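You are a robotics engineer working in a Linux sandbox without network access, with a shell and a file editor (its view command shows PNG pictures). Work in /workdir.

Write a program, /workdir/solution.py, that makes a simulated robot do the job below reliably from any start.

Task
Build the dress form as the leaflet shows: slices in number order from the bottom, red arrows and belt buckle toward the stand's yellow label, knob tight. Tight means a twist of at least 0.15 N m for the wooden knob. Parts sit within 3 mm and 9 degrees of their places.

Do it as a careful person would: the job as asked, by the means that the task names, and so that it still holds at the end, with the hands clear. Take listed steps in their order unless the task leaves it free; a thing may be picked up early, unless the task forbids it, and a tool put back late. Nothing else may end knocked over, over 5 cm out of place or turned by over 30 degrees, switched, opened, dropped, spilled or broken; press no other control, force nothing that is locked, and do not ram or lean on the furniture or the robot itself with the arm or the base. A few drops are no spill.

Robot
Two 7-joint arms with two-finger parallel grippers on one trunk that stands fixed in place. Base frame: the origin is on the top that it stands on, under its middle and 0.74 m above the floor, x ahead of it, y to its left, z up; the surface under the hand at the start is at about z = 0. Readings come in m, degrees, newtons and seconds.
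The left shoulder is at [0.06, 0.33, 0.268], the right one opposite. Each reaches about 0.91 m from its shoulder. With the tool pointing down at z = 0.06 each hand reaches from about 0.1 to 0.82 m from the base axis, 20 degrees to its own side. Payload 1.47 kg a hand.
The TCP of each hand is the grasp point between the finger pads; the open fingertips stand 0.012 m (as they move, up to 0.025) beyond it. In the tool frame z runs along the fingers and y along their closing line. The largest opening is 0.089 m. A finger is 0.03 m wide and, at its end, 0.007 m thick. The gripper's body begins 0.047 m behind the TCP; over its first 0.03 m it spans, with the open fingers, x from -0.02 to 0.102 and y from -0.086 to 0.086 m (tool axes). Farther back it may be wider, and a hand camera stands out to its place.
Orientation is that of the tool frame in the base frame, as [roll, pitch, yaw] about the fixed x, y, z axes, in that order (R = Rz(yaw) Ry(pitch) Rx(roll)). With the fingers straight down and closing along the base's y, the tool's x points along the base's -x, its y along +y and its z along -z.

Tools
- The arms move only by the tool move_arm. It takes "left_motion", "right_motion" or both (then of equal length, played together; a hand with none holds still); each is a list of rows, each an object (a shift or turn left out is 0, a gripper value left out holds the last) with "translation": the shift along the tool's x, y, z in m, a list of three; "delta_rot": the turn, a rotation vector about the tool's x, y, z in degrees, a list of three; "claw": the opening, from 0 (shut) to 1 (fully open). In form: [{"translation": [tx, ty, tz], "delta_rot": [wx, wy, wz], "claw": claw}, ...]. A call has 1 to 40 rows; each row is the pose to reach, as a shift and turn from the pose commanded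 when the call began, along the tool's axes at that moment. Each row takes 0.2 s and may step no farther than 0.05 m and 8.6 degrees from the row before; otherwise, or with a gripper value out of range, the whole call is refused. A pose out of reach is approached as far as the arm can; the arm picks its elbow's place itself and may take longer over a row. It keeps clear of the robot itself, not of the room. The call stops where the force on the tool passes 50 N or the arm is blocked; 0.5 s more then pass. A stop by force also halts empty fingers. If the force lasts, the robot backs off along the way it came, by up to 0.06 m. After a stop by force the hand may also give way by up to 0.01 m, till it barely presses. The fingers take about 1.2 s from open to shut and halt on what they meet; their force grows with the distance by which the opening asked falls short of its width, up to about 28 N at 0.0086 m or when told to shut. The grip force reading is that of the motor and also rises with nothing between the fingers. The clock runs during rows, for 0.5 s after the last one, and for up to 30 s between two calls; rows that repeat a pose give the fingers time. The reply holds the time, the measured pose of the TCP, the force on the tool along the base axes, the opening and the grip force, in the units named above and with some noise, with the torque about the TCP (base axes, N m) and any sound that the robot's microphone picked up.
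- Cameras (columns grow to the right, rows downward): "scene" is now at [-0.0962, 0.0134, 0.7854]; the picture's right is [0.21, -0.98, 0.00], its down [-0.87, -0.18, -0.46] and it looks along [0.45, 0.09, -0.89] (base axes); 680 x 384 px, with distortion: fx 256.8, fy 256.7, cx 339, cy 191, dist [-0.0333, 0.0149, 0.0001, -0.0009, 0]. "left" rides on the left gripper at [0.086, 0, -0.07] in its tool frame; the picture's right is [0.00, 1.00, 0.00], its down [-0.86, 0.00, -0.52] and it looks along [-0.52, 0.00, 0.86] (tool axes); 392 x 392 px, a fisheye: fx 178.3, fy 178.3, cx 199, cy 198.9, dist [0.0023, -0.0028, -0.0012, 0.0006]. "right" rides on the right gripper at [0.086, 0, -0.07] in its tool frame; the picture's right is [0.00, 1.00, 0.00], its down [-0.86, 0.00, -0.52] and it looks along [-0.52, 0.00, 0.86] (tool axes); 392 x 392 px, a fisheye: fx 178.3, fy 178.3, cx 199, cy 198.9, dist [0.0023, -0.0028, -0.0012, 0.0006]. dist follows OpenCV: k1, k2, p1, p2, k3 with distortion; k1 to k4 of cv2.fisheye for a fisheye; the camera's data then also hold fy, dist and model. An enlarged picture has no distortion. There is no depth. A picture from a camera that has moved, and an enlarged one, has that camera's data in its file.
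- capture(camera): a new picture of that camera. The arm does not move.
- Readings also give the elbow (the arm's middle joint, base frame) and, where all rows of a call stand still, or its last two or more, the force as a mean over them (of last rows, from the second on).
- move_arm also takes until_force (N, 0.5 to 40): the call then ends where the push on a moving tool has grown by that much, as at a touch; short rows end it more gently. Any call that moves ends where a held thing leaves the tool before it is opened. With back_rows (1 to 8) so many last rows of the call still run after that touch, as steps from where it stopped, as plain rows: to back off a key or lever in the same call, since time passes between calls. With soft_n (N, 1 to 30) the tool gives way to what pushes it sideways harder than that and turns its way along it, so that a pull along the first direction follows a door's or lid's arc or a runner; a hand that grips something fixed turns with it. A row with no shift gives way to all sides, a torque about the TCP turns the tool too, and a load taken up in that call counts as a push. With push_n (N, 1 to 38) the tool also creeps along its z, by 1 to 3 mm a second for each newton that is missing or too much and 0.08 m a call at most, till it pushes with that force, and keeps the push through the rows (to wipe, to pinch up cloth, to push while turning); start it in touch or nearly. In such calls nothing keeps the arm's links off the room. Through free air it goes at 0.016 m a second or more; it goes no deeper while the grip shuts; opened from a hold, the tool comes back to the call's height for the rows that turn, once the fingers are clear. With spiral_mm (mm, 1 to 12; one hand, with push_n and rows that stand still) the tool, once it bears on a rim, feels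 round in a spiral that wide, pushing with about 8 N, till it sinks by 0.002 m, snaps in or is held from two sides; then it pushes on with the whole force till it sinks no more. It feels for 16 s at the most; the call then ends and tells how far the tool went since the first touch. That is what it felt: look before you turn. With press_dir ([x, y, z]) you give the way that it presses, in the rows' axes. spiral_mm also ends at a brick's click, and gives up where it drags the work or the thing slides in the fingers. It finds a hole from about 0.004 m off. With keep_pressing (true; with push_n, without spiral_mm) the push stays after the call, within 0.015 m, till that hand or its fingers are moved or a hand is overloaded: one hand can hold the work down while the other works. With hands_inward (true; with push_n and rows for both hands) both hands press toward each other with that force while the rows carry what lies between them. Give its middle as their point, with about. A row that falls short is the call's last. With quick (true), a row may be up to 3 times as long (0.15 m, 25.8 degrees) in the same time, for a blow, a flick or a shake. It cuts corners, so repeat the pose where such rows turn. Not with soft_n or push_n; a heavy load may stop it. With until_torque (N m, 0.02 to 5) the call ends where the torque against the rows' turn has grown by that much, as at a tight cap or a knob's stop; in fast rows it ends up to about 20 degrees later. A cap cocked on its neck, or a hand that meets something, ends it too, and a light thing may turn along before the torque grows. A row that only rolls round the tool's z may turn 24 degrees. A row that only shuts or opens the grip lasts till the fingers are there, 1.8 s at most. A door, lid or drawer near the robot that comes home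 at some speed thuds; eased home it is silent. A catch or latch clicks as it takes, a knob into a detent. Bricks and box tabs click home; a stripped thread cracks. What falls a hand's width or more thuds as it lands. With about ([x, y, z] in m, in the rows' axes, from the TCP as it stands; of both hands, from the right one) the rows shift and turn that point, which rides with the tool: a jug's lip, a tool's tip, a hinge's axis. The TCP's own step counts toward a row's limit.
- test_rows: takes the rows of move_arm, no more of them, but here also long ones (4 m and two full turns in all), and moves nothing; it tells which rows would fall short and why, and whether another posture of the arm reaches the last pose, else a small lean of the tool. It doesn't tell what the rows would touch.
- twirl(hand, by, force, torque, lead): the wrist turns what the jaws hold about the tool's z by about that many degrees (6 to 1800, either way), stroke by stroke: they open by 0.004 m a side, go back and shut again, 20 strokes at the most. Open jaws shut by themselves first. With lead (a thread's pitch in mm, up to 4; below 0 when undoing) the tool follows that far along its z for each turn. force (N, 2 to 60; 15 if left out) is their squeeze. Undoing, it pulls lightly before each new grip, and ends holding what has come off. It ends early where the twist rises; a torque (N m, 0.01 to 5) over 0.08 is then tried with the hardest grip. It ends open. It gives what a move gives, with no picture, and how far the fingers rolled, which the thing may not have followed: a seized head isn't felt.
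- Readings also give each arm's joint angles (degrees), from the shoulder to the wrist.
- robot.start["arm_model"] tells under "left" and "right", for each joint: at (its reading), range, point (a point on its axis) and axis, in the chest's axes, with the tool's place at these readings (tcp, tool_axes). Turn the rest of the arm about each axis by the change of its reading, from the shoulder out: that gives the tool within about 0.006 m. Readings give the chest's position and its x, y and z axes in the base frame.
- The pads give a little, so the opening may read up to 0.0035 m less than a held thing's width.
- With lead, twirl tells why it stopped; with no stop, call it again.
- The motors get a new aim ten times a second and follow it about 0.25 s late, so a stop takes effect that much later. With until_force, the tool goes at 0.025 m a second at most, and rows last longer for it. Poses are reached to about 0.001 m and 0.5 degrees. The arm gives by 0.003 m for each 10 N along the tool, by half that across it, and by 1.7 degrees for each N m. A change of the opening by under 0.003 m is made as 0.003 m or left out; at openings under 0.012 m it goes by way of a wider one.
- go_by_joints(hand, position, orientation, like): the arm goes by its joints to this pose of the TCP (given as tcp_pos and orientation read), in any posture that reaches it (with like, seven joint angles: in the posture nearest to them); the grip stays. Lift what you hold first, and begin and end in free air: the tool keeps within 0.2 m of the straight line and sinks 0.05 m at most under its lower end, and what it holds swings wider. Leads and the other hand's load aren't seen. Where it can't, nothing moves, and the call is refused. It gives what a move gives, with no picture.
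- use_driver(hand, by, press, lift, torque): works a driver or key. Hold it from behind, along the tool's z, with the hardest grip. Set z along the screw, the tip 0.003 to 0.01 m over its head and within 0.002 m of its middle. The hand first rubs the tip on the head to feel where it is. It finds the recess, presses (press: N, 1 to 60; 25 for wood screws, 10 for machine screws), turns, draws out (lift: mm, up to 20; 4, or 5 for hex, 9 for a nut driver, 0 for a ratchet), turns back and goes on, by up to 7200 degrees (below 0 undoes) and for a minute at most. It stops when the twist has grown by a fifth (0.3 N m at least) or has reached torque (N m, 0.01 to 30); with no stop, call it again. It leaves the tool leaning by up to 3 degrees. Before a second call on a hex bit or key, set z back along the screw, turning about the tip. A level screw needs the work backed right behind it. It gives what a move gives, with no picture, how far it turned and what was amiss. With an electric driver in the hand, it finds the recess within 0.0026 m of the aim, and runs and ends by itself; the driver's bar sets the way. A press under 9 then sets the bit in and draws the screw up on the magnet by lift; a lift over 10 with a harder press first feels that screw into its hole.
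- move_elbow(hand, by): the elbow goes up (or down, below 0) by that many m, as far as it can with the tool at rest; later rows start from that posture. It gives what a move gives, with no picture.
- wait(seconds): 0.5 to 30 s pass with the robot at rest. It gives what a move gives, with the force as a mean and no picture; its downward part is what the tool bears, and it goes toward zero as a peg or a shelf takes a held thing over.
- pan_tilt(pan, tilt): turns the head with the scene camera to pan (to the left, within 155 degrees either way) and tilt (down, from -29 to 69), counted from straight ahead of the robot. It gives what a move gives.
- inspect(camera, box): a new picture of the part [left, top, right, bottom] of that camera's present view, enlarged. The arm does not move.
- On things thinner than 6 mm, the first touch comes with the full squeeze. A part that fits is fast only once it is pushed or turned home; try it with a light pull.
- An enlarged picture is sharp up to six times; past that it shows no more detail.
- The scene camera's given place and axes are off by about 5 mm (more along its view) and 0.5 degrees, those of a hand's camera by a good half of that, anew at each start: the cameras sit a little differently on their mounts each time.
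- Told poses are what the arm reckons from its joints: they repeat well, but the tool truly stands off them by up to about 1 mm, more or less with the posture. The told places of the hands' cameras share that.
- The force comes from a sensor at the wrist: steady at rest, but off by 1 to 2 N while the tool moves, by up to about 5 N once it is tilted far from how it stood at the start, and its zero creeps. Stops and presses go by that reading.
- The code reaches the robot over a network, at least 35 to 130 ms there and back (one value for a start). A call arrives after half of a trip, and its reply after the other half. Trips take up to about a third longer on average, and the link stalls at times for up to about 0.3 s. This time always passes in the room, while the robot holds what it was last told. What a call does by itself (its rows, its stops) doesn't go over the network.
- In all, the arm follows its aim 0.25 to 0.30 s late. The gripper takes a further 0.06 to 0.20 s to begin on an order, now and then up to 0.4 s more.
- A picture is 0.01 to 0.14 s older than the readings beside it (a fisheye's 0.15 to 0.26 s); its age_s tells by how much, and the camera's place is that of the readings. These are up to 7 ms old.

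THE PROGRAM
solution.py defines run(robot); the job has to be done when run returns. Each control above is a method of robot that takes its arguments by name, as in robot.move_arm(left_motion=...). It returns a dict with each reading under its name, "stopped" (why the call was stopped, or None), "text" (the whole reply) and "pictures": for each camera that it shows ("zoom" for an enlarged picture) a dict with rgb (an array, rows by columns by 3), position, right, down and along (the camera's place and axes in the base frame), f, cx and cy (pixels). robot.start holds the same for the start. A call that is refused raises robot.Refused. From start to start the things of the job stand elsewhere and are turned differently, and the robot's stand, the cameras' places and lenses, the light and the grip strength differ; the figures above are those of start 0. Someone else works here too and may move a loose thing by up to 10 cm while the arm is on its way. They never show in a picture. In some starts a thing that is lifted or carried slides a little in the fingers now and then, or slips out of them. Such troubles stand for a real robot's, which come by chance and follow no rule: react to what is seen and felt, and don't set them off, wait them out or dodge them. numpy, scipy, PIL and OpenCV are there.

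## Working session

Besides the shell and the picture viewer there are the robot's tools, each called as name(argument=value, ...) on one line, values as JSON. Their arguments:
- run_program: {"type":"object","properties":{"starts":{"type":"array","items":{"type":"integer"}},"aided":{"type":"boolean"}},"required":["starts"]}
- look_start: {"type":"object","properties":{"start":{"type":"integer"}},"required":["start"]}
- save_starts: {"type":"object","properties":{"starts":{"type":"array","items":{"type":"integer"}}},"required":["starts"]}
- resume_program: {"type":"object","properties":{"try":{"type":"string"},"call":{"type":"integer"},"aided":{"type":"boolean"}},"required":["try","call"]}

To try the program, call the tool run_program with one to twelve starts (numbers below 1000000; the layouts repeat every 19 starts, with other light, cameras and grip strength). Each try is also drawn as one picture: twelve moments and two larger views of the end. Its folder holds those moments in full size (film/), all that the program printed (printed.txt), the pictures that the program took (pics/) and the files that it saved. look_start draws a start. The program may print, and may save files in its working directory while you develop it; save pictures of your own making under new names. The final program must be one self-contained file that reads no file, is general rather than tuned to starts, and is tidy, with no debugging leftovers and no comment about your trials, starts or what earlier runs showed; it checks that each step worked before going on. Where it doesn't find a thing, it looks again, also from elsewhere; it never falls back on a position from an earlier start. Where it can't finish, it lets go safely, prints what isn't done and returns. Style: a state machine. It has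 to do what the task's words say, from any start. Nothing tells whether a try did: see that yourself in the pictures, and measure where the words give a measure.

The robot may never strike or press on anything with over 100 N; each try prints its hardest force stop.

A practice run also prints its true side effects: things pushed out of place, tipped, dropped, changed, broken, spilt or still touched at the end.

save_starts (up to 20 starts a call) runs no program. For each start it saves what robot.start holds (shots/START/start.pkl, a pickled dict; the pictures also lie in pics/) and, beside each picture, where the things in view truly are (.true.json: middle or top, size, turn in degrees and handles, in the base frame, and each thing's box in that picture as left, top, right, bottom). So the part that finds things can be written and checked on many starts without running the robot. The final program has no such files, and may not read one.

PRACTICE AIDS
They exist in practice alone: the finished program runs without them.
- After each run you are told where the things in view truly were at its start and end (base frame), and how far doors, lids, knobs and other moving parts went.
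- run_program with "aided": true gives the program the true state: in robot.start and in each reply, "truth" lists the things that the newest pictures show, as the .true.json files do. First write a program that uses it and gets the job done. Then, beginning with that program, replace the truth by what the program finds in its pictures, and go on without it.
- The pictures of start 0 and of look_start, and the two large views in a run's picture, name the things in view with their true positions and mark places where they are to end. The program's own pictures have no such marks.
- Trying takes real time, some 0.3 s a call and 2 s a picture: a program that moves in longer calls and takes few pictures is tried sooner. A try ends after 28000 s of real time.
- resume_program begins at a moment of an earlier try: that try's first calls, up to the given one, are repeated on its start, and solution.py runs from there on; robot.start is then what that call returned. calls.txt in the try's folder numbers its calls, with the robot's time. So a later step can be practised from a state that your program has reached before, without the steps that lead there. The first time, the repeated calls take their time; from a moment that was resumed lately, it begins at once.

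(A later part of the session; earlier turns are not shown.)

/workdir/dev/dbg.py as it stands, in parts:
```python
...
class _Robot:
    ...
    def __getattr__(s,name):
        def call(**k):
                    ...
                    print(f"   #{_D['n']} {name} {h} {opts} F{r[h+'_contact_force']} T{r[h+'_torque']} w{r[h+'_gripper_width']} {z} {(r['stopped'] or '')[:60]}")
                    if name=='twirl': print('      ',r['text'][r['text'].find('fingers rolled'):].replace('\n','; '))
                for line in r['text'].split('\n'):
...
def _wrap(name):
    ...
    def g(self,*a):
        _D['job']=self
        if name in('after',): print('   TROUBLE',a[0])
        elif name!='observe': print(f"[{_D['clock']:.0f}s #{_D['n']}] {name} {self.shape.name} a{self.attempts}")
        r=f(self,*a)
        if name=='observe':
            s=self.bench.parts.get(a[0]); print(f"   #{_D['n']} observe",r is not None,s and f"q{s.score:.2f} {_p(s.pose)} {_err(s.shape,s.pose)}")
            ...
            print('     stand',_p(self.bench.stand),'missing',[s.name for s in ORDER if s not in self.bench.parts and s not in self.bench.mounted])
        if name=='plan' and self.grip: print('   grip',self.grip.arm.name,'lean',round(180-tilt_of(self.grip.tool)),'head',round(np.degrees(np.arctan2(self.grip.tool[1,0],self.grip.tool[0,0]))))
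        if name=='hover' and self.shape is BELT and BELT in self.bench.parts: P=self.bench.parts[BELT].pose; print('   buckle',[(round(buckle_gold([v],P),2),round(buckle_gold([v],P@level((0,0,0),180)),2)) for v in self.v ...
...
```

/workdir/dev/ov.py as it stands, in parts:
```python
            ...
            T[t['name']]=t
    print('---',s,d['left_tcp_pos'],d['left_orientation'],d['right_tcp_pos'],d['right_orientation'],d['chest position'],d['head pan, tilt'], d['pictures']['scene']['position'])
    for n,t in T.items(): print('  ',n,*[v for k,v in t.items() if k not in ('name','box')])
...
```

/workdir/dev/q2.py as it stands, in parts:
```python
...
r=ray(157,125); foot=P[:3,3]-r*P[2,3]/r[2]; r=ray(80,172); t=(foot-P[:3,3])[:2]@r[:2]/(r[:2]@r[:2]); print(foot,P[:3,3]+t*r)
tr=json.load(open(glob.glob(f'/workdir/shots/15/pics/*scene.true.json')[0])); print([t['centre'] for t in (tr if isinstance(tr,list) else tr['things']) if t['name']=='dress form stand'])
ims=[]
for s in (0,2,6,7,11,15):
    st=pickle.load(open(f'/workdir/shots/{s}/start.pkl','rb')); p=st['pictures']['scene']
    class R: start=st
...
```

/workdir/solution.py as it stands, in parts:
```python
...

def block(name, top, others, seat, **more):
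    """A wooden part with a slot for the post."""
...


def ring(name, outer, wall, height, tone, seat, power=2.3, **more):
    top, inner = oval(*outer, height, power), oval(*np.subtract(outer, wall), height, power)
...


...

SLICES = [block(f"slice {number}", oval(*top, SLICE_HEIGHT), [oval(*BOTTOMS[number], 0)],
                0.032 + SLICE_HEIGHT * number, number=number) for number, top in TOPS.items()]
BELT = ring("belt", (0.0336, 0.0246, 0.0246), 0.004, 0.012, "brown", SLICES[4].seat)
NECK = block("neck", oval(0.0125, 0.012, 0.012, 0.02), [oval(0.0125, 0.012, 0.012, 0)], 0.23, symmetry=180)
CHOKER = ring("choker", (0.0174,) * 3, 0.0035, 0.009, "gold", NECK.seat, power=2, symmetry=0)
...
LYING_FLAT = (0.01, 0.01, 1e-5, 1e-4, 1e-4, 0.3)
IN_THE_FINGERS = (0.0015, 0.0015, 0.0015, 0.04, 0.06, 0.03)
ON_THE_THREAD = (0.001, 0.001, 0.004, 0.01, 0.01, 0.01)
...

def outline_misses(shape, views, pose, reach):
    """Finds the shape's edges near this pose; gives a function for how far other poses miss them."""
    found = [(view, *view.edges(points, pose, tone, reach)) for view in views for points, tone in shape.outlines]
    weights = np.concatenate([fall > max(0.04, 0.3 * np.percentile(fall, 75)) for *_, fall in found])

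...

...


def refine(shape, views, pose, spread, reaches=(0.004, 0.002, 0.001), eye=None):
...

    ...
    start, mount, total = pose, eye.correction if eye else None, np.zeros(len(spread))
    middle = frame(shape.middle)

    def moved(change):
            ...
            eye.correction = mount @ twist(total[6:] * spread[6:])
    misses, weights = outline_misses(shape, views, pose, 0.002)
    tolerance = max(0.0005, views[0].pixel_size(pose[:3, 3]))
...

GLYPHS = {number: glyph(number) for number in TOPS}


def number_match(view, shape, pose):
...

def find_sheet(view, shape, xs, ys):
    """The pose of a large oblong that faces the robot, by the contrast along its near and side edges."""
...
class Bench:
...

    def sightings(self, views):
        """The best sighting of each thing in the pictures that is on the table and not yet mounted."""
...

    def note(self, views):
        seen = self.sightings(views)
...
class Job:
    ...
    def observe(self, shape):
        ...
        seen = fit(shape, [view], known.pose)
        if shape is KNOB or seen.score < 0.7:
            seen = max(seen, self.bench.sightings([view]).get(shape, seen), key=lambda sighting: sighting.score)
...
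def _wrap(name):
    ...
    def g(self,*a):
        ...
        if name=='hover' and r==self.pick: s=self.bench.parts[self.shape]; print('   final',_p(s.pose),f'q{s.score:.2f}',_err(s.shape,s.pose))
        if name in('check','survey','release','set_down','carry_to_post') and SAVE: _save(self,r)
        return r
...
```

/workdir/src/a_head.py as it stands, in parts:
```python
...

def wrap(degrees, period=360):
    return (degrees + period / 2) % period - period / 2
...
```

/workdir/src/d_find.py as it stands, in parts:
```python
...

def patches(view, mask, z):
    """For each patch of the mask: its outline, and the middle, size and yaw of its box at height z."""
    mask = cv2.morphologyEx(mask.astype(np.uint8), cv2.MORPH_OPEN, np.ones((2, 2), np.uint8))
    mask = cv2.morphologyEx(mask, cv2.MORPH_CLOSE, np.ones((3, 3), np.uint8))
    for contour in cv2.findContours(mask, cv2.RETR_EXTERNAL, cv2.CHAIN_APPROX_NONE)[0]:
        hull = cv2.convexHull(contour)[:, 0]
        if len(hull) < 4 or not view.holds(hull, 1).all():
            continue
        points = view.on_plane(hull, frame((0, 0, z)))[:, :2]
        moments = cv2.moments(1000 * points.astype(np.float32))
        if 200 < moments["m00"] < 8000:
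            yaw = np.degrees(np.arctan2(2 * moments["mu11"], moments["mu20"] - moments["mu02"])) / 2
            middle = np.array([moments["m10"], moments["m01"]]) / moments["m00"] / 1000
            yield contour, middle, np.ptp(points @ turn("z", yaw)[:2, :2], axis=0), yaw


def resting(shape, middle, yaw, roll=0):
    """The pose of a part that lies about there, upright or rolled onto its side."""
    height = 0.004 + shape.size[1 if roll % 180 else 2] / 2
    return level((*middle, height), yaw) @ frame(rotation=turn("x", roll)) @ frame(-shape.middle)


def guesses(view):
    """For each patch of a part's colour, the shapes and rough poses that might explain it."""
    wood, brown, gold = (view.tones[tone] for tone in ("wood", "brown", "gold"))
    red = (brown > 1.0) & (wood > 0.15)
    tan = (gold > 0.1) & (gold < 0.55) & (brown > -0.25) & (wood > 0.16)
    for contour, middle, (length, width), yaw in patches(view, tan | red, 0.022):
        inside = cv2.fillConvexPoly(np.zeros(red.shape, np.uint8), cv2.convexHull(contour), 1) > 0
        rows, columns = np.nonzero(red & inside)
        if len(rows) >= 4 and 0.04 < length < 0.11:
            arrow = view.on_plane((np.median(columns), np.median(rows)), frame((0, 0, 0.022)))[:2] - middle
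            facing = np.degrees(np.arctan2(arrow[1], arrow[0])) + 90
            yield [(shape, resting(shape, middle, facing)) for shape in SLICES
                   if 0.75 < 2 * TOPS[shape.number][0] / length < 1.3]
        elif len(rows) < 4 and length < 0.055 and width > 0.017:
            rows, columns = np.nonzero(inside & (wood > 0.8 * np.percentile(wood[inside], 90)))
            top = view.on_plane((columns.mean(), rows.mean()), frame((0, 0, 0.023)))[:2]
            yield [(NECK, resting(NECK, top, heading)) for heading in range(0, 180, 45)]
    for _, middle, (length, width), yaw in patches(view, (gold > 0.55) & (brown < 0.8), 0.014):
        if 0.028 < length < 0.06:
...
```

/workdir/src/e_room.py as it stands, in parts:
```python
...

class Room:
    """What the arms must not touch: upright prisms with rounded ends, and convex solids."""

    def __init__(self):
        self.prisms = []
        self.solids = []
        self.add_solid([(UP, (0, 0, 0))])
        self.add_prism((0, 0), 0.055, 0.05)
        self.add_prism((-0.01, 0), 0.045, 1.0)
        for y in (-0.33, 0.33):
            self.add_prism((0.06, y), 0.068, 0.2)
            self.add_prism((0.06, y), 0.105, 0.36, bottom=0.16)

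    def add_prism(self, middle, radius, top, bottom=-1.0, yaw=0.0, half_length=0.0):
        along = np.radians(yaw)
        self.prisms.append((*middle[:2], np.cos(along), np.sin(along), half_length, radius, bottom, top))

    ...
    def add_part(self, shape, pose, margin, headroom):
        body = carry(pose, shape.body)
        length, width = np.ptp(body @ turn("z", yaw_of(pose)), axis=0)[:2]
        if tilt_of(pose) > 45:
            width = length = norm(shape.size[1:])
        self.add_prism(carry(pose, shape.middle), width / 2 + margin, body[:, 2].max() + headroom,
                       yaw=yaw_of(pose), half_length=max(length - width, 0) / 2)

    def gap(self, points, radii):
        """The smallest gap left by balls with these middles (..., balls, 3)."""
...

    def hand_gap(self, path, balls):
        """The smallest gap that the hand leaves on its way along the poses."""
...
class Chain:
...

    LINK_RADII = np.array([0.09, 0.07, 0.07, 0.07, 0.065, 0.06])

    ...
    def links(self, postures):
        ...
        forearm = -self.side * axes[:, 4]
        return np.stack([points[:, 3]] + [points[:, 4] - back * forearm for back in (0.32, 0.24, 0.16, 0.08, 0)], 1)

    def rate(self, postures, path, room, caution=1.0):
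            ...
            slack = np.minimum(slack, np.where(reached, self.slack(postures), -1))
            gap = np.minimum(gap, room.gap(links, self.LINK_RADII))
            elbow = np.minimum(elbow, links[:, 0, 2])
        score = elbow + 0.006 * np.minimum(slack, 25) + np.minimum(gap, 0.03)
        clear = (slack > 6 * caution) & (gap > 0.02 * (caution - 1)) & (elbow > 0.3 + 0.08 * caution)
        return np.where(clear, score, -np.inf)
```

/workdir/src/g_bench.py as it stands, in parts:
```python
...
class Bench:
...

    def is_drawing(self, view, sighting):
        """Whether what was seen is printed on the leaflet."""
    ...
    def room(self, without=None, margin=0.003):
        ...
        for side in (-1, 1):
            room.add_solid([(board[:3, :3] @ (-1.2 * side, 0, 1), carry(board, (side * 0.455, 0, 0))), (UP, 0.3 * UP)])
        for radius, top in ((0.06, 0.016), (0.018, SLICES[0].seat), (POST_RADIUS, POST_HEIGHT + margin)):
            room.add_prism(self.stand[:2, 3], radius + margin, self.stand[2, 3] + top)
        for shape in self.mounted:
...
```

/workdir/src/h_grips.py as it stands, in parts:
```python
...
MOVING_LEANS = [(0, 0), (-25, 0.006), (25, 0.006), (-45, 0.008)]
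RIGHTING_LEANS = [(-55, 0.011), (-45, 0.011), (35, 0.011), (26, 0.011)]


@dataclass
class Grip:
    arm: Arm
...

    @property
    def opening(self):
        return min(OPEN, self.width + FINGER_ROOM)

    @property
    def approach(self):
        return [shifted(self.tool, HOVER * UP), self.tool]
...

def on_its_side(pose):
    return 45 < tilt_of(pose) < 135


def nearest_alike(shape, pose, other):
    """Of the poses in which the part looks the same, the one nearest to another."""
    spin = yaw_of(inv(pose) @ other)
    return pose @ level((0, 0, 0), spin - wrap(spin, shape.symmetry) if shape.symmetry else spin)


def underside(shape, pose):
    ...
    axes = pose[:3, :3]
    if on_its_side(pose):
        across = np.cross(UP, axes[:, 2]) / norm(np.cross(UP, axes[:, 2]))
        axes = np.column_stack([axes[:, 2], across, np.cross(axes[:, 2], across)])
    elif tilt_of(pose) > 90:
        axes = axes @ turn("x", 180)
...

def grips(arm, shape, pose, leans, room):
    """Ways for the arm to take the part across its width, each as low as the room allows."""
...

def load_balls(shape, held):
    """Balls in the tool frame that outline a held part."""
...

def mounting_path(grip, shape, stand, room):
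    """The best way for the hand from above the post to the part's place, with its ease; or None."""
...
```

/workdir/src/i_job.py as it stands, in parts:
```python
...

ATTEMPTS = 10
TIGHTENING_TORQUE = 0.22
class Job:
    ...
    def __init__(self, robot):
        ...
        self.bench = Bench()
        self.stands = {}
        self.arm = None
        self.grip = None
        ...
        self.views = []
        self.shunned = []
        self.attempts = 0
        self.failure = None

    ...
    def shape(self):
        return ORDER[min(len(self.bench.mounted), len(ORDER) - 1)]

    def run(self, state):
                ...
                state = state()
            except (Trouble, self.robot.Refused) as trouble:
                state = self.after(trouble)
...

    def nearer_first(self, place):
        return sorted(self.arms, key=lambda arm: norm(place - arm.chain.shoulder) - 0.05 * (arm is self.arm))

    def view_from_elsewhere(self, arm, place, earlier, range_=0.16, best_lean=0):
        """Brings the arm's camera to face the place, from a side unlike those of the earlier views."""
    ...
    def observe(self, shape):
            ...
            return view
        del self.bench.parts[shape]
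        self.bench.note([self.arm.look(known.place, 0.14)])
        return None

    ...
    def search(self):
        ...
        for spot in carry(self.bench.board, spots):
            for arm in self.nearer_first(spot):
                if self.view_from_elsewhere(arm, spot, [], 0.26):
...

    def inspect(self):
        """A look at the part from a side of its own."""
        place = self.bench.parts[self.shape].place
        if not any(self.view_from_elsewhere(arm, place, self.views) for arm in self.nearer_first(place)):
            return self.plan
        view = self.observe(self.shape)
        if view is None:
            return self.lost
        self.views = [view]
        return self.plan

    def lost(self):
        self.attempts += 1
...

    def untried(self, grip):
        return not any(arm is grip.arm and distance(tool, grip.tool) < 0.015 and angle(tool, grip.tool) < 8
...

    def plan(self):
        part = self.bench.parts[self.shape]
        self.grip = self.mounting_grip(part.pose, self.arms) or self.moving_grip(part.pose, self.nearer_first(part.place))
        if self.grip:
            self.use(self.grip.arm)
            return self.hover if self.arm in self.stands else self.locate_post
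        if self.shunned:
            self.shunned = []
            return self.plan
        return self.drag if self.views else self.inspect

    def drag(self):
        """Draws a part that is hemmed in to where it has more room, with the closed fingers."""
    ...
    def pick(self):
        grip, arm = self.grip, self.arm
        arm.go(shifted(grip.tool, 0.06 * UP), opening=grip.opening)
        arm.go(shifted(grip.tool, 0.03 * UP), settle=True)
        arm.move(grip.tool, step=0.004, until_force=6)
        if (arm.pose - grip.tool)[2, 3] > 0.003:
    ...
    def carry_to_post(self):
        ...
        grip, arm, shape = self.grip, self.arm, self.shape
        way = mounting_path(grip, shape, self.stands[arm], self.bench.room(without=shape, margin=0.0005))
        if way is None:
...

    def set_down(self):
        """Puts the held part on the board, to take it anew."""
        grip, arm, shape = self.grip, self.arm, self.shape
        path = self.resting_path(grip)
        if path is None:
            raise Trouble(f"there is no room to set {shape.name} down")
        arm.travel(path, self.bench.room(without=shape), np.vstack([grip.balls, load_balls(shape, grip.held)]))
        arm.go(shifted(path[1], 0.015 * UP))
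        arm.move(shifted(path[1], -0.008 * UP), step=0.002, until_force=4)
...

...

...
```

View /workdir/view/a.png

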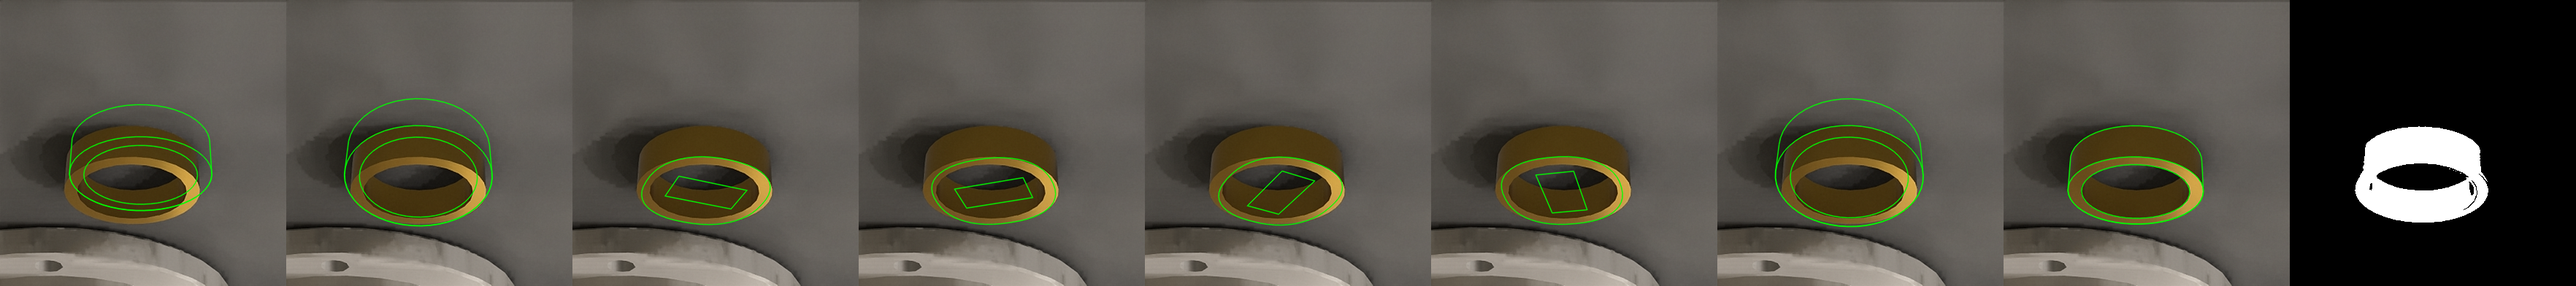

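```bash
cd /workdir; cp -r src src_019; python - <<'E'
import sys; sys.path.insert(0,'dev')
from ed import *
# ---- room
between(R,'''class Room:''','''    def add_prism(''','''class Room:
    """What the arms must not touch: upright prisms with rounded ends, and convex solids."""

    def __init__(self):
        self.prisms = []
        self.solids = []
        self.add_solid([(UP, (0, 0, 0))])
        self.add_prism((0, 0), 0.055, 0.05)
        self.add_prism((-0.01, 0), 0.045, 1.0)
        for y in (-0.33, 0.33):
            self.add_prism((0.06, y), 0.068, 0.025)
            self.add_prism((0.06, y), 0.055, 0.2)
            self.add_prism((0.06, y), 0.105, 0.36, bottom=0.19)
        self.own_prisms = len(self.prisms)

''')
between(R,'''    def gap(self''','''    def hand_gap''','''    def gap(self, points, radii, berth=0.0):
        """The smallest gap left by balls with these middles (..., balls, 3).

        `berth` is kept in addition from all but the robot's own body, which the robot avoids by itself.
        """
        x, y, cos, sin, half_length, radius, bottom, top = np.array(self.prisms).T
        dx, dy, z = points[..., 0, None] - x, points[..., 1, None] - y, points[..., 2, None]
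        beside = np.hypot(np.maximum(abs(dx * cos + dy * sin) - half_length, 0), dy * cos - dx * sin) - radius
        beyond = np.maximum(z - top, bottom - z)
        gaps = np.where((beside > 0) & (beyond > 0), np.hypot(beside, beyond), np.maximum(beside, beyond))
        gaps[..., self.own_prisms:] -= berth
        gaps = gaps.min(-1)
        for normals, offsets in self.solids:
            gaps = np.minimum(gaps, (points @ normals.T - offsets).max(-1))
        return (gaps - radii).min(-1)

''')
sub(R,"LINK_RADII = np.array([0.09, 0.07, 0.07, 0.07, 0.065, 0.06])","FOREARM = np.linspace(0.32, 0, 9)\n    LINK_RADII = np.array([0.09, *np.linspace(0.07, 0.06, 9)])")
sub(R,"for back in (0.32, 0.24, 0.16, 0.08, 0)], 1)","for back in self.FOREARM], 1)")
sub(R,"room.gap(links, self.LINK_RADII))","room.gap(links, self.LINK_RADII, 0.03))")
sub(R,"gap > 0.02 * (caution - 1)","gap > 0.012 * (caution - 1)")
sub(N,'''            room.add_solid([(board[:3, :3] @ (-1.2 * side, 0, 1), carry(board, (side * 0.455, 0, 0))), (UP, 0.3 * UP)])
''','''            room.add_solid([(board[:3, :3] @ (-1.2 * side, 0, 1), carry(board, (side * 0.455, 0, 0))), (UP, 0.3 * UP)])
            room.add_solid([(-side * board[:3, 0], carry(board, (side * 0.485, 0, 0))), (UP, 0.125 * UP)])
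''')
# ---- vision
between(F,'''def patches(''','''@dataclass
class Sighting''','''def patches(view, mask, z):
    """For each patch of the mask: its outline, its middle pixel, and its size and yaw at height z."""
    mask = cv2.morphologyEx(mask.astype(np.uint8), cv2.MORPH_OPEN, np.ones((2, 2), np.uint8))
    mask = cv2.morphologyEx(mask, cv2.MORPH_CLOSE, np.ones((3, 3), np.uint8))
    for contour in cv2.findContours(mask, cv2.RETR_EXTERNAL, cv2.CHAIN_APPROX_NONE)[0]:
        hull = cv2.convexHull(contour)[:, 0]
        if len(hull) < 4 or not view.holds(hull, 1).all():
            continue
        points = view.on_plane(hull, frame((0, 0, z)))[:, :2]
        moments = cv2.moments(1000 * points.astype(np.float32))
        if 200 < moments["m00"] < 8000:
            yaw = np.degrees(np.arctan2(2 * moments["mu11"], moments["mu20"] - moments["mu02"])) / 2
            middle = np.array([moments["m10"], moments["m01"]]) / moments["m00"] / 1000
            yield hull, view.project((*middle, z)), np.ptp(points @ turn("z", yaw)[:2, :2], axis=0), yaw


def resting(shape, view, pixel, yaw, roll=0, share=0.5):
    """The shape with a pose in which it lies on the table, and shows at the pixel with this share of its height."""
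    height = shape.size[1 if roll % 180 else 2]
    place = view.on_plane(pixel, frame((0, 0, 0.004 + share * height))) + (0.004 + height / 2) * UP
    return shape, level(place, yaw) @ frame(rotation=turn("x", roll)) @ frame(-shape.middle)


def guesses(view):
    """For each patch of a part's colour, the shapes and rough poses that might explain it."""
    wood, brown, gold = (view.tones[tone] for tone in ("wood", "brown", "gold"))
    red = (brown > 1.0) & (wood > 0.15)
    tan = (gold > 0.1) & (gold < 0.55) & (brown > -0.25) & (wood > 0.16)
    for hull, middle, (length, width), yaw in patches(view, tan | red, 0.022):
        inside = cv2.fillConvexPoly(np.zeros(red.shape, np.uint8), hull, 1) > 0
        arrow = np.argwhere(red & inside)[:, ::-1]
        if len(arrow) >= 4 and 0.04 < length < 0.11:
            tail, tip = view.on_plane((middle, np.median(arrow, axis=0)), frame((0, 0, 0.022)))
            facing = np.degrees(np.arctan2(tip[0] - tail[0], tail[1] - tip[1]))
            yield [resting(shape, view, middle, facing, share=1) for shape in SLICES
                   if 0.75 < 2 * TOPS[shape.number][0] / length < 1.3]
        elif len(arrow) < 4 and length < 0.055 and width > 0.017:
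            top = np.argwhere(inside & (wood > 0.8 * np.percentile(wood[inside], 90))).mean(0)[::-1]
            yield [resting(NECK, view, top, heading, share=1) for heading in range(0, 180, 45)]
    for _, middle, (length, width), yaw in patches(view, (gold > 0.55) & (brown < 0.8), 0.014):
        if 0.028 < length < 0.06:
            label = view.on_plane(middle, frame((0, 0, BOARD_HEIGHT + LABEL[0, 2]))) + BOARD_HEIGHT * UP
            yield [resting(CHOKER, view, middle, 0)] + [
                (STAND, level(label, heading) @ frame(LABEL.mean(0) * (0, -1, 0)))
                for heading in (yaw, yaw + 180) if width < 0.03]
    for _, middle, (length, width), yaw in patches(view, (brown > 0.42) & (gold < 0.55) & (wood < 0.7), 0.014):
        if 0.055 < length < 0.095 and width > 0.035:
            yield [resting(BELT, view, middle, yaw + heading) for heading in (0, -25, 25)]
        elif 0.02 < length < 0.06 and width > 0.018:
            yield [resting(KNOB, view, middle, 0)] + [resting(KNOB, view, middle, heading, 85)
                                                      for heading in range(0, 360, 45)]


''')
E
cat dev/ed.py; ls dev; sed -n 1,60p dev/t*.py 2>/dev/null | head -5
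```

```text
def sub(f,a,b):
    f='/workdir/'+f; s=open(f).read(); assert s.count(a)==1,(f,a,s.count(a)); open(f,'w').write(s.replace(a,b))
def between(f,a,b,new):
    f='/workdir/'+f; s=open(f).read(); assert s.count(a)==1,(f,a,s.count(a)); i=s.index(a); j=s.index(b,i) if b else len(s); open(f,'w').write(s[:i]+new+s[j:])
H,B,C,F,R,A,N,G,J=['src/'+n+'.py' for n in 'a_head b_shapes c_view d_find e_room f_arm g_bench h_grips i_job'.split()]
D='dev/dbg.py'
b1.py
col.py
corr.pkl
dbg.py
e1.py
e2.py
e3.py
e4.py
e5.py
e6.py
ed.py
g1.py
k1.py
k2.py
kin0.py
lg.sh
lib0.py
m1.py
mos.py
off.py
ov.py
p1.py
p2.py
pics.py
poses.pkl
prof.py
q1.py
q2.py
q3.py
show.py
v1.py
v2.py
v3.py
v4.py
v5.py
v6.py
v7.py
v8.py
vlib.py
x_knob.py
x_neck.py
```

```bash
cd /workdir; python - <<'E'
import sys; sys.path.insert(0,'dev')
from ed import *
# ---- poses
sub(H,'''def wrap(degrees''','''def on_its_side(pose):
    return 45 < tilt_of(pose) < 135


def upside_down(pose):
    return tilt_of(pose) >= 135


def wrap(degrees''')
sub(G,'''def on_its_side(pose):
    return 45 < tilt_of(pose) < 135


''','')
sub(G,"elif tilt_of(pose) > 90:","elif upside_down(pose):")
sub(R,"if tilt_of(pose) > 45:","if on_its_side(pose):")
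sub(R,'''        length, width = np.ptp(body @ turn("z", yaw_of(pose)), axis=0)[:2]
''','''        yaw = np.degrees(np.arctan2(pose[1, 0], pose[0, 0]))
        length, width = np.ptp(body @ turn("z", yaw), axis=0)[:2]
''')
sub(R,"yaw=yaw_of(pose), half_length","yaw=yaw, half_length")
sub(N,'''    def is_drawing(''','''    @property
    def due(self):
        """The part whose turn it is."""
        return ORDER[min(len(self.mounted), len(ORDER) - 1)]

    def is_drawing(''')
sub(G,'''RIGHTING_LEANS = [(-55, 0.011), (-45, 0.011), (35, 0.011), (26, 0.011)]
''','''RIGHTING_LEANS = [(-55, 0.011), (-45, 0.011), (35, 0.011), (26, 0.011)]
TIPPING_LEANS = [(38, 0.008), (33, 0.008)]
TIPPING_TILT = 62
''')
between(G,'''def grips(arm''','''def load_balls''','''def grips(arm, shape, pose, leans, room, lengthwise=False):
    """Ways for the arm to take the part across its width, or its length too, each as low as the room allows."""
    base, size = underside(shape, pose)
    headings = {0: range(0, 360, 30), 180: range(0, 360, 90), 360: (0, 180, 90, 270)[:2 + 2 * lengthwise]}[shape.symmetry]
    lowest = {KNOB: 0.012, NECK: 0.004}.get(shape, 0.0015)
    if on_its_side(pose):
        headings, lowest = (0, 180), 0.003
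    for heading, (lean, offset) in product(headings, leans):
        width = size[0 if heading % 180 == 90 else 1] + (0.002 if shape is BELT else 0)
        axes = hand_axes(0, lean)
        corner = axes @ (np.sign(lean) * FINGER_HALF_WIDTH, 0, fingertip(width))
        for lift in lowest + size[2] * np.array([0, 0.08, 0.18, 0.3]):
            tool = base @ level((0, 0, 0), heading) @ frame((np.sign(lean) * offset, 0, lift) - corner, axes)
            grip = Grip(arm, tool, width, inv(tool) @ pose)
            if width < OPEN - 0.01 and room.hand_gap(grip.approach, grip.balls) > 0:
                yield grip
                break


''')
between(G,'''def mounting_path(''',None,'''def laid(shape, rotation):
    """The pose in which the part, turned like this, touches the plane z = 0 with its middle over the origin."""
    body = shape.body @ rotation.T
    return frame(-np.append((rotation @ shape.middle)[:2], body[:, 2].min()), rotation)


def tipped(shape, side):
    """The pose of an upright part after it has been tilted about one end, but only so far that it falls back."""
    hinge = frame((side * shape.size[0] / 2, 0, 0))
    return hinge @ frame(rotation=turn("y", side * TIPPING_TILT)) @ inv(hinge)


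class Planner:
    """Finds out how to take the part that is due, and where to set it down if it needs a second grip."""

    def __init__(self, bench, arms):
        self.bench, self.arms = bench, arms
        self.shunned = []

    def nearer_first(self, place):
        return sorted(self.arms, key=lambda arm: norm(place - arm.chain.shoulder) + 0.05 * arm.parked)

    def untried(self, grip):
        return not any(arm is grip.arm and distance(tool, grip.tool) < 0.015 and angle(tool, grip.tool) < 8
                       for arm, tool in self.shunned)

    def mounting_path(self, grip, stand, margin):
        """The best way for the hand from above the post to the part's place, with its ease; or None."""
        shape, ways = self.bench.due, []
        room = self.bench.room(without=shape, margin=margin)
        for yaw in range(0, 360, shape.symmetry or 45):
            seat = stand @ level(shape.seat * UP, yaw)
            path = [at_height(seat, stand[2, 3] + POST_HEIGHT + 0.02) @ inv(grip.held), seat @ inv(grip.held)]
            leaving = retreat(path[1])
            if score := ease(grip, path + leaving + [at_height(leaving[-1], TRAVEL_HEIGHT - 0.03)], room):
                ways.append((score - 0.0003 * angle(grip.tool, path[0]), path))
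        return max(ways, key=lambda way: way[0], default=None)

    def mounting_grip(self, pose):
        """The best grip that takes the part from this pose straight onto the post, or None."""
        if tilt_of(pose) > 30:
            return None
        for margin, lean in product((0.005, 0.0015), MOUNTING_LEANS):
            room, rated = self.bench.room(without=self.bench.due, margin=margin), []
            for grip in (grip for arm in self.arms for grip in grips(arm, self.bench.due, pose, [lean], room)):
                taking = self.untried(grip) and ease(grip, grip.approach, room)
                if mounting := taking and self.mounting_path(grip, self.bench.stand, 0.003):
                    change = 0.06 * grip.arm.parked + 0.0004 * angle(grip.arm.aim, grip.tool)
                    rated.append((taking + mounting[0] - change, grip))
            if rated:
                return max(rated, key=lambda rating: rating[0])[1]
        return None

    def resting_path(self, grip, upright):
        """A way to set the held part down on the board, and the pose that it has then; or None.

        It is to end upright, or else as it lay, and where the next grip is possible.
        """
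        shape, lay = self.bench.due, grip.tool @ grip.held
        room = self.bench.room(without=shape)
        rest = np.eye(4) if upright else laid(shape, lay[:3, :3])
        tipping = upright and upside_down(lay)
        releases = [shifted(tipped(shape, side), lift * UP) for side in (-1, 1) for lift in (0.002, 0.01, 0.02)
                    ] if tipping else [shifted(rest, 0.002 * UP)]
        for spot in self.bench.free_spots(shape)[:8]:
            places = [level(spot, yaw_of(self.bench.stand) + yaw) for yaw in range(0, 360, 30)]
            for place in sorted(places, key=lambda place: angle(grip.tool, place @ rest @ inv(grip.held))):
                tools = [place @ release @ inv(grip.held) for release in releases]
                paths = ([shifted(tool, 0.06 * UP), tool] for tool in tools)
                path = next((path for path in paths if ease(grip, path + retreat(path[1]), room)), None)
                if path and (self.mounting_grip(place) if upright else self.moving_grip(place @ rest, True)):
                    return path, place @ rest
        return None

    def moving_grip(self, pose, upright):
        """A grip that takes the part from this pose to a better place, upright or as it lies; or None."""
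        leans = MOVING_LEANS
        if upright and tilt_of(pose) > 45:
            leans = TIPPING_LEANS if upside_down(pose) else RIGHTING_LEANS
        for margin, arm in product((0.004, 0.001), self.nearer_first(pose[:3, 3])):
            room = self.bench.room(without=self.bench.due, margin=margin)
            for grip in grips(arm, self.bench.due, pose, leans, room, lengthwise=leans is MOVING_LEANS):
                if self.untried(grip) and ease(grip, grip.approach, room) and self.resting_path(grip, upright):
                    return grip
        return None

    def grip_for(self, pose):
        """The grip that brings the part nearest to its place, or None."""
        return (self.mounting_grip(pose) or self.moving_grip(pose, upright=True)
                or tilt_of(pose) > 45 and self.moving_grip(pose, upright=False) or None)

''')
# ---- job
sub(J,"ATTEMPTS = 10","ATTEMPTS = 14")
sub(J,'''        self.stands = {}
        self.arm = None''','''        self.planner = Planner(self.bench, self.arms)
        self.stands = {}
        self.arm = None''')
sub(J,'''        self.shunned = []
        self.attempts = 0
''','''        self.vain_views = []
        self.attempts = 0
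''')
sub(J,"return ORDER[min(len(self.bench.mounted), len(ORDER) - 1)]","return self.bench.due")
sub(J,"except (Trouble, self.robot.Refused) as trouble:","except (Trouble, ValueError, self.robot.Refused) as trouble:")
between(J,"    def nearer_first","    def view_from_elsewhere","")
between(J,"    def untried(","    def drag(",'''    def plan(self):
        self.grip = self.planner.grip_for(self.bench.parts[self.shape].pose)
        if self.grip:
            self.use(self.grip.arm)
            return self.hover if self.arm in self.stands else self.locate_post
        if not self.views:
            return self.inspect
        self.planner.shunned = []
        return self.drag

''')
s=open(J).read().replace("self.nearer_first","self.planner.nearer_first").replace("self.shunned","self.planner.shunned"); open(J,'w').write(s)
sub(J,"self.attempts, self.planner.shunned = 0, []","self.attempts, self.vain_views, self.planner.shunned = 0, [], []")
sub(J,'''        del self.bench.parts[shape]
''','''        del self.bench.parts[shape]
        self.vain_views.append(view)
''')
between(J,'''    def inspect(self)''','''    def lost(''','''    def inspect(self):
        """A look at the part from a side of its own."""
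        place, earlier = self.bench.parts[self.shape].place, self.views + self.vain_views
        if not any(self.view_from_elsewhere(arm, place, earlier) for arm in self.planner.nearer_first(place)):
            raise Trouble(f"no camera can get to {self.shape.name}")
        view = self.observe(self.shape)
        if view is None:
            return self.lost
        self.views = [view]
        return self.plan

''')
sub(J,'''        arm.go(shifted(grip.tool, 0.06 * UP), opening=grip.opening)
        arm.go(shifted(grip.tool, 0.03 * UP), settle=True)
''','''        arm.go(shifted(grip.tool, 0.07 * UP), opening=grip.opening)
        arm.go(shifted(grip.tool, 0.03 * UP), step=0.005, settle=True, until_force=8)
''')
sub(J,"way = mounting_path(grip, shape, self.stands[arm], self.bench.room(without=shape, margin=0.0005))","way = self.planner.mounting_path(grip, self.stands[arm], 0.0005)")
between(J,'''    def set_down(self)''','''    def recover(''','''    def set_down(self):
        """Puts the held part on the board, to take it anew."""
        grip, arm, shape = self.grip, self.arm, self.shape
        way = self.planner.resting_path(grip, upright=True) or self.planner.resting_path(grip, upright=False)
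        if way is None:
            raise Trouble(f"there is no room to set {shape.name} down")
        path, pose = way
        arm.travel(path, self.bench.room(without=shape), np.vstack([grip.balls, load_balls(shape, grip.held)]))
        arm.go(shifted(path[1], 0.02 * UP))
        arm.move(shifted(path[1], -0.008 * UP), step=0.003, until_force=4)
        arm.set_opening(grip.opening)
        self.holding = False
        self.bench.parts[shape] = Sighting(shape, pose, 1)
        clear, above = retreat(arm.aim)
        arm.reach(clear, step=0.015)
        arm.go(above)
        arm.set_opening(OPEN)
        self.attempts += 1
        return self.choose

''')
sub(J,'''        if shape in self.bench.parts:
            self.bench.note([arm.look(self.bench.parts[shape].place, 0.13)])
            return self.choose
        return self.survey
''','''        if shape in self.bench.parts:
            self.bench.note([arm.look(self.bench.parts[shape].place, 0.13)])
            return self.choose
        return self.check if slipped_at_post else self.survey
''')
sub(J,'''        at_post = norm((arm.pose - self.bench.stand)[:2, 3]) < 0.045
        if self.holding:''','''        at_post = norm((arm.pose - self.bench.stand)[:2, 3]) < 0.045
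        slipped_at_post = at_post and self.holding
        if self.holding:''')
sub(D,"round(180-tilt_of(self.grip.tool))","round((180-tilt_of(self.grip.tool))*-np.sign(self.grip.tool[2,0]))")
sub(D,'''                    if name=='twirl': print''','''                    if r['stopped'] and 'until_force' not in k: print('      at',r[h+'_tcp_pos'],r[h+'_orientation'],r[h+'_joint angles'])
                    if name=='twirl': print''')
sub(D,'''        if name in('after',): print('   TROUBLE',a[0])''','''        if name in('after',):
            print('   TROUBLE',a[0],'' if isinstance(a[0],Trouble) else traceback.format_exc())
            if self.arm: print('      at',_p(self.arm.pose),self.arm.posture[0])
            self.robot._r.capture(camera='scene')''')
E
cat > dev/p3.py <<'E'
from off import *
import time,sys,json
base=restore('/workdir/runs/019_start13/state_15.pkl')
def truth(s):
    T={}
    for f in glob.glob(f'/workdir/shots/{s}/pics/*.true.json'):
        d=json.load(open(f))
        for t in (d if isinstance(d,list) else d['things']): T[t['name']]=t
    return T
for s in map(int,sys.argv[1:]):
    T=truth(s); job=base; b=job.bench; b.mounted=[]; b.parts={}
    c=T['dress form stand']['centre']; b.stand=level((c[0],c[1],0.006),-90); b.board=level((c[0]+0.01,c[1],0),-90)
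    l=T['dress form leaflet']['centre']; b.leaflet=level((l[0]-0.0965,l[1],0),-90)
    for n,sh in NAMES.items():
        if n in T:
            t=T[n]; P=level(t['centre'],t['yaw'])@frame(rotation=turn('x',t['tilt'] if t['tilt']>45 else 0))@frame(-sh.middle); b.parts[sh]=Sighting(sh,P,1)
    out=[]; t0=time.time()
    for a in job.arms: a.parked=True
    for shape in ORDER:
        if shape in b.parts:
            p=b.parts[shape].pose; txt=shape.name.replace('slice ','')+':'
            for stage in range(3):
                g=job.planner.grip_for(p)
                if not g: txt+='NONE'; break
                txt+=f"{g.arm.name[0]}{round((180-tilt_of(g.tool))*-np.sign(g.tool[2,0]))}"
                for a in job.arms: a.parked=a is not g.arm
                g.arm.aim=g.tool
                if job.planner.mounting_path(g,b.stand,0.0005): break
                w=job.planner.resting_path(g,True) or job.planner.resting_path(g,False); p=w[1]; txt+='>'; b.parts[shape].pose=p
            del b.parts[shape]
        else: txt=shape.name+':?'
        out.append(txt); b.mounted.append(shape)
    print(s,' '.join(out),round(time.time()-t0),flush=True)
E
cd dev; (python p3.py 0 1 2 3 4 5 6 7 8 9 > /tmp/p3a.txt 2>&1 &) ; OMP_NUM_THREADS=1 timeout 560 python p3.py 13 10 11 12 14 15 16 17 18; cat /tmp/p3a.txt
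```

```text
13 1:r35 2:l35 3:l38 4:l0>l38 5:r38 belt:l38 6:l38 7:r38 8:l38 9:r28 10:l0 neck:l28 choker:r0 knob:r-5 17
10 1:r0>l35 2:l38 3:r38 4:l35 5:r-45>r38 belt:l38 6:l0>l35 7:r35 8:r35 9:r28 10:l0 neck:l0 choker:r0 knob:r0 14
11 1:r35 2:l38 3:r38 4:l38 5:r38 belt:l38 6:r38 7:r38 8:l38 9:r28 10:l0 neck:l0 choker:r38 knob:l0 5
12 1:r35 2:l38 3:r38 4:l35 5:l38 belt:l38 6:r38 7:r38 8:l35 9:r28 10:l0 neck:l0 choker:r0 knob:r28 5
0 1:r35 2:l35 3:r38 4:r38 5:r-25>r38 belt:l38 6:l38 7:r38 8:l38 9:r28 10:l0 neck:l0 choker:l0 knob:l0 8
1 1:r35 2:l38 3:r38 4:l35 5:r38 belt:l38 6:r38 7:r38 8:l38 9:r28 10:l0 neck:l0 choker:r0 knob:l0 6
Traceback (most recent call last):
  File "/workdir/dev/p3.py", line 13, in <module>
    l=T['dress form leaflet']['centre']; b.leaflet=level((l[0]-0.0965,l[1],0),-90)
      ~^^^^^^^^^^^^^^^^^^^^^^
KeyError: 'dress form leaflet'Traceback (most recent call last):
  File "/workdir/dev/p3.py", line 13, in <module>
    l=T['dress form leaflet']['centre']; b.leaflet=level((l[0]-0.0965,l[1],0),-90)
      ~^^^^^^^^^^^^^^^^^^^^^^
KeyError: 'dress form leaflet'
```

```bash
cd /workdir; python - <<'E'
import sys; sys.path.insert(0,'dev')
from ed import *
sub(G,'''        if tilt_of(pose) > 30:
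            return None
        for margin, lean in product((0.005, 0.0015), MOUNTING_LEANS):''','''        if upside_down(pose):
            return None
        for margin, lean in product((0.005, 0.0015), RIGHTING_LEANS if on_its_side(pose) else MOUNTING_LEANS):''')
sub(G,"(35, 0.011), (26, 0.011)]","(35, 0.011), (26, 0.011), (0, 0)]")
sub('dev/p3.py',"l=T['dress form leaflet']['centre'];","l=T.get('dress form leaflet',{'centre':(c[0]+0.26,c[1])})['centre'];")
E
cd dev; (OMP_NUM_THREADS=1 python p3.py 2 3 4 5 6 7 8 9 > /tmp/p3a.txt 2>&1 &) ; OMP_NUM_THREADS=1 timeout 560 python p3.py 13 14 15 16 17 18; sleep 30; cat /tmp/p3a.txt
```

```text
13 1:r35 2:l35 3:l38 4:l0>l38 5:r38 belt:l38 6:l38 7:r38 8:l38 9:r28 10:l0 neck:l28 choker:r0 knob:r5 5
14 1:r35 2:l38 3:r38 4:r35 5:r38 belt:l38 6:r38 7:r38 8:l35 9:r28 10:l0 neck:l0 choker:r0 knob:l28 5
15 1:r35 2:l38 3:r38 4:r35 5:r0>r38 belt:l38 6:l38 7:r0>r38 8:l38 9:r28 10:l0 neck:l0 choker:l28 knob:r28 6
16 1:r35 2:l38 3:r38 4:l35 5:r38 belt:l38 6:l38 7:r38 8:l38 9:r28 10:l0 neck:l0 choker:r0 knob:r0 5
17 1:r35 2:l38 3:r38 4:r38 5:r38 belt:r35 6:r38 7:r35 8:l38 9:r28 10:l0 neck:l0 choker:l0 knob:r0 5
18 1:r35 2:l38 3:r38 4:l35 5:r-45>r38 belt:l38 6:l38 7:r38 8:l38 9:r28 10:l0 neck:l0 choker:l0 knob:r0 7
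2 1:r35 2:l35 3:r38 4:l35 5:l38 belt:l0>r38 6:l35 7:r38 8:l0>r38 9:r28 10:l0 neck:l0 choker:r28 knob:l0 9
3 1:r35 2:l38 3:r38 4:r38 5:r38 belt:l38 6:l0>r35 7:r38 8:l38 9:r28 10:l0 neck:l0 choker:r0 knob:l0 7
4 1:r35 2:l38 3:r38 4:r38 5:r38 belt:l38 6:l0>r38 7:r38 8:l38 9:r28 10:l0 neck:l0 choker:r0 knob:l0 7
5 1:r35 2:l38 3:r38 4:r38 5:r35 belt:l38 6:l38 7:r38 8:l38 9:r28 10:l0 neck:l0 choker:r0 knob:r0 5
6 1:r35 2:l35 3:l38 4:l38 5:r0>r38 belt:l38 6:l38 7:l38 8:l38 9:r28 10:l0 neck:l0 choker:l0 knob:r0 8
7 1:r35 2:l38 3:r38 4:r35 5:r38 belt:l0>r35 6:l38 7:r38 8:r38 9:r28 10:l0 neck:l28 choker:r0 knob:l28 6
8 1:r35 2:l38 3:r38 4:r38 5:r35 belt:l38 6:r38 7:r38 8:l38 9:r28 10:l0 neck:l0 choker:l38 knob:r28 5
9 1:r35 2:l38 3:r38 4:l35 5:r38 belt:l38 6:r38 7:r38 8:l38 9:r28 10:l0 neck:l0 choker:r0 knob:l28 4
```

```bash
cd /workdir; python - <<'E'
import sys; sys.path.insert(0,'dev')
from ed import *
sub(B,'''    @property
    def size(self):
        return np.ptp(self.body, axis=0)
''','''    @property
    def size(self):
        return np.ptp(self.body, axis=0)

    def showing(self, pose):
        """The outlines that are seen from above when the part has this pose."""
        if on_its_side(pose):
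            return [(self.body, self.outlines[0][1])]
        if upside_down(pose) and self.number:
            return [(oval(*BOTTOMS[self.number], 0), "wood"), (slot(0), "dark")]
        return self.outlines
''')
between(B,'''def block(''','''def ring(''','''def slot(z):
    return oblong(0.00725, 0.00375, z)


def block(name, top, bottom, seat, **more):
    """A wooden part with a slot for the post."""
    return Shape(name, np.vstack([top, bottom]), [(top, "wood"), (slot(top[0, 2]), "dark")], seat, **more)


''')
sub(B,"[oval(*BOTTOMS[number], 0)],","oval(*BOTTOMS[number], 0),")
sub(B,"[oval(0.0125, 0.012, 0.012, 0)], 0.23","oval(0.0125, 0.012, 0.012, 0), 0.23")
sub(C,'''    found = [(view, *view.edges(points, pose, tone, reach)) for view in views for points, tone in shape.outlines]
''','''    found = [(view, *view.edges(points, pose, tone, reach)) for view in views for points, tone in outlines]
''')
sub(C,'''def outline_misses(shape, views, pose, reach):
    """Finds the shape's edges near this pose; gives a function for how far other poses miss them."""''','''def outline_misses(outlines, views, pose, reach):
    """Finds the outlines' edges near this pose; gives a function for how far other poses miss them."""''')
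sub(C,"outline_misses(shape, views, pose, reach)\n\n","outline_misses(outlines, views, pose, reach)\n\n")
sub(C,"outline_misses(shape, views, pose, 0.002)","outline_misses(outlines, views, pose, 0.002)")
sub(C,"    middle = frame(shape.middle)\n","    middle, outlines = frame(shape.middle), shape.showing(pose)\n")
sub(F,'''def guesses(view):
    """For each patch of a part's colour, the shapes and rough poses that might explain it."""''','''def guesses(view, due):
    """For each patch of a part's colour, the shapes and rough poses that might explain it.

    The part that is due may have fallen out of the fingers, and onto another side.
    """''')
sub(F,'''            yield [resting(NECK, view, top, heading, share=1) for heading in range(0, 180, 45)]
''','''            yield [resting(NECK, view, top, heading, share=1) for heading in range(0, 180, 45)] + [
                resting(NECK, view, middle, heading, 90) for heading in range(0, 180, 30) if due is NECK]
        elif len(arrow) < 4 and due.number and 0.75 < 2 * BOTTOMS[due.number][0] / length < 1.3:
            yield [resting(due, view, middle, heading, 180, share=1) for heading in (yaw, yaw + 180)]
''')
between(F,'''    @property
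    def sure(''','''def find_sheet''','''    @property
    def fallen(self):
        return self.shape is not KNOB and tilt_of(self.pose) > 45

    @property
    def sure(self):
        return self.score > (0.52 if self.fallen else SURE_SCORES.get(self.shape, 0.58))


def fit(shape, views, pose):
    """The sighting of a part that rests near this pose. A slice scores by its number too."""
    spread = LYING_FLAT if shape is STAND else FREE_TO_ROLL if shape is KNOB or on_its_side(pose) else LYING_LOOSE
    seen = Sighting(shape, *refine(shape, views, pose, spread, (0.007, 0.004, 0.002, 0.001)))
    if seen.fallen:
        seen.score *= 0.75
    elif shape.number:
        seen.score = min(1, seen.score / 0.8) * max(number_match(view, shape, seen.pose) for view in views)
    elif shape is BELT:
        seen.pose = max((seen.pose, seen.pose @ level((0, 0, 0), 180)), key=lambda way: buckle_gold(views, way))
    return seen


def find_parts(view, due):
    sightings = [max((fit(shape, [view], pose) for shape, pose in options), key=lambda sighting: sighting.score)
                 for options in guesses(view, due) if options]
    return [sighting for sighting in sightings if sighting.sure]


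''')
sub(F,"GLYPHS = {number: glyph(number) for number in TOPS}\n","GLYPHS = {number: glyph(number) for number in TOPS}\nSURE_SCORES = {STAND: 0.3, KNOB: 0.42, BELT: 0.45, NECK: 0.72}\n")
sub(C,"IN_THE_FINGERS =","FREE_TO_ROLL = (0.005, 0.005, 0.005, 0.05, 0.3, 0.05)\nIN_THE_FINGERS =")
between(N,'''    def sightings(''','''    def note(''','''    def is_another(self, sighting):
        """Whether what looks like a fallen part lies where another part is known to be."""
        return sighting.fallen and any(norm(other.place - sighting.place) < 0.015
                                       for other in self.parts.values() if other.shape is not sighting.shape)

    def sightings(self, views):
        """The best sighting of each thing in the pictures that is on the table and not yet mounted."""
        found = []
        for view in views:
            for sighting in find_parts(view, self.due):
                ray = sighting.place - view.pose[:3, 3]
                near = norm((sighting.place - self.board[:3, 3])[:2]) < 0.6 and -ray[2] > 0.4 * norm(ray)
                mistaken = sighting.shape in self.mounted or self.is_drawing(view, sighting) or self.is_another(sighting)
                if near and not mistaken:
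                    found.append(sighting)
        return {sighting.shape: sighting for sighting in sorted(found, key=lambda sighting: sighting.score)}

    def place(self, sighting, doubt):
        """Notes where a part is. One that is tilted by less than `doubt` degrees is taken to lie flat."""
        shape, place = sighting.shape, sighting.place
        over = FLIPPED if upside_down(sighting.pose) else np.eye(4)
        if tilt_of(sighting.pose @ over) < doubt:
            on_board = (abs(carry(inv(self.board), place)) < BOARD.size / 2)[:2].all()
            place[2] = max(place[2], on_board * BOARD_HEIGHT + shape.size[2] / 2 - 0.0005)
            sighting.pose = level(place, yaw_of(sighting.pose @ over)) @ over @ frame(-shape.middle)
        self.parts[shape] = sighting

''')
sub(J,"if shape is KNOB or seen.score < 0.7:","if shape is KNOB or seen.fallen or seen.score < 0.7:")
sub(D,"if name in('check','survey'","if name=='set_down': print('   laid',_p(self.bench.parts[self.shape].pose))\n        if name in('check','survey'")
E
cat > dev/x_flip.py <<'E'


_CASES={CASES}
_choose=Job.choose
def _case(job):
    p=job.robot.start['left_tcp_pos']
    return min(_CASES,key=lambda c:norm(np.subtract(c[0],p)))[1]
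def _x_choose(self):
    if not all(a.calibrated for a in self.arms) or _D.get('done'):
        if _D.get('done') and self.attempts>5: raise SystemExit
        return _choose(self)
    _D['done']=True; case=_case(self); shape={s.name:s for s in ORDER}[case[1]]
    ORDER.remove(shape); ORDER.insert(0,shape)
    self.views=[]; self.inspect()
    if case[0]=='drag': return self.drag
    P=self.bench.parts[shape].pose; M=frame(shape.middle)
    fake=P@M@frame(rotation=turn('x',180 if case[0]=='flip' else 90))@inv(M)
    self.bench.parts[shape].pose=fake
    g=self.planner.moving_grip(fake,True)
    if not g: print('no grip for the experiment'); raise SystemExit
    self.grip=g; self.use(g.arm); g.arm.travel(g.approach,self.bench.room(),hand_balls(OPEN))
    self.planner.shunned.append(None); self.pick(); self.set_down()
    self.arm.look(self.bench.parts[shape].place,0.07)
    del self.bench.parts[shape]
    return self.survey
Job.choose=_x_choose
_hover=Job.hover
def _x_hover(self):
    r=_hover(self)
    if r==self.pick and self.planner.mounting_path(self.grip,self.bench.stand,0.0005): print('READY TO MOUNT is built'); raise SystemExit
    return r
Job.hover=_x_hover
E
python - <<'E'
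import pickle
cases={0:('flip','slice 1'),1:('flip','slice 5'),5:('flip','slice 10'),8:('flip','slice 7'),9:('lay','neck'),12:('drag','slice 3'),16:('drag','belt')}
L=[(pickle.load(open(f'/workdir/shots/{s}/start.pkl','rb'))['left_tcp_pos'],c) for s,c in cases.items()]
open('/tmp/x.py','w').write(open('/workdir/dev/x_flip.py').read().replace('{CASES}',repr(L)))
E
Q=1 python build.py dev && cat /tmp/x.py >> solution.py && python -c "import ast;ast.parse(open('/workdir/solution.py').read())"; sed -n 1,40p dev/v8.py
```

```text
1785 lines
from v4 import *
def mk(p): return plain('stud',[circle(p[0],p[1]),circle(p[0],p[2]),circle(p[3],p[4])],'light')
STUD=mk([0.0029,0.250,0.262,0.002,0.263])
ims=[]; st=[]
for s in (13,14):
    t=D[s][0]['dress form stand']; P=level((*t['centre'][:2],0.006),-90)
    vs=views_of(s,'post')
    for v in vs:
        r,g,b=cv2.split(cv2.GaussianBlur(v.pic['rgb']/v.eye.cast,(0,0),0.8).astype(np.float32))
        v.tones['light']=np.minimum(r,b)/150
    for h in('left','right'):
        w=[v for v in vs if v.eye.name==h]
        for sub in [w]+[[v] for v in w]:
            Q,q=refine(STUD,sub,shifted(P,(0.0015,-0.0015,0)),(0.003,0.003,0.001,1e-4,1e-4,1e-4),(0.003,0.002,0.001))
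            print(s,h,len(sub),(1000*(Q-P)[:3,3]).round(1),round(q,2))
            if sub is w: ims+=[draw(v,v.pic,[(STUD,Q)]) for v in w]; st.append((w,Q))
mosaic(ims,8,'view/a.png',0.6)
```

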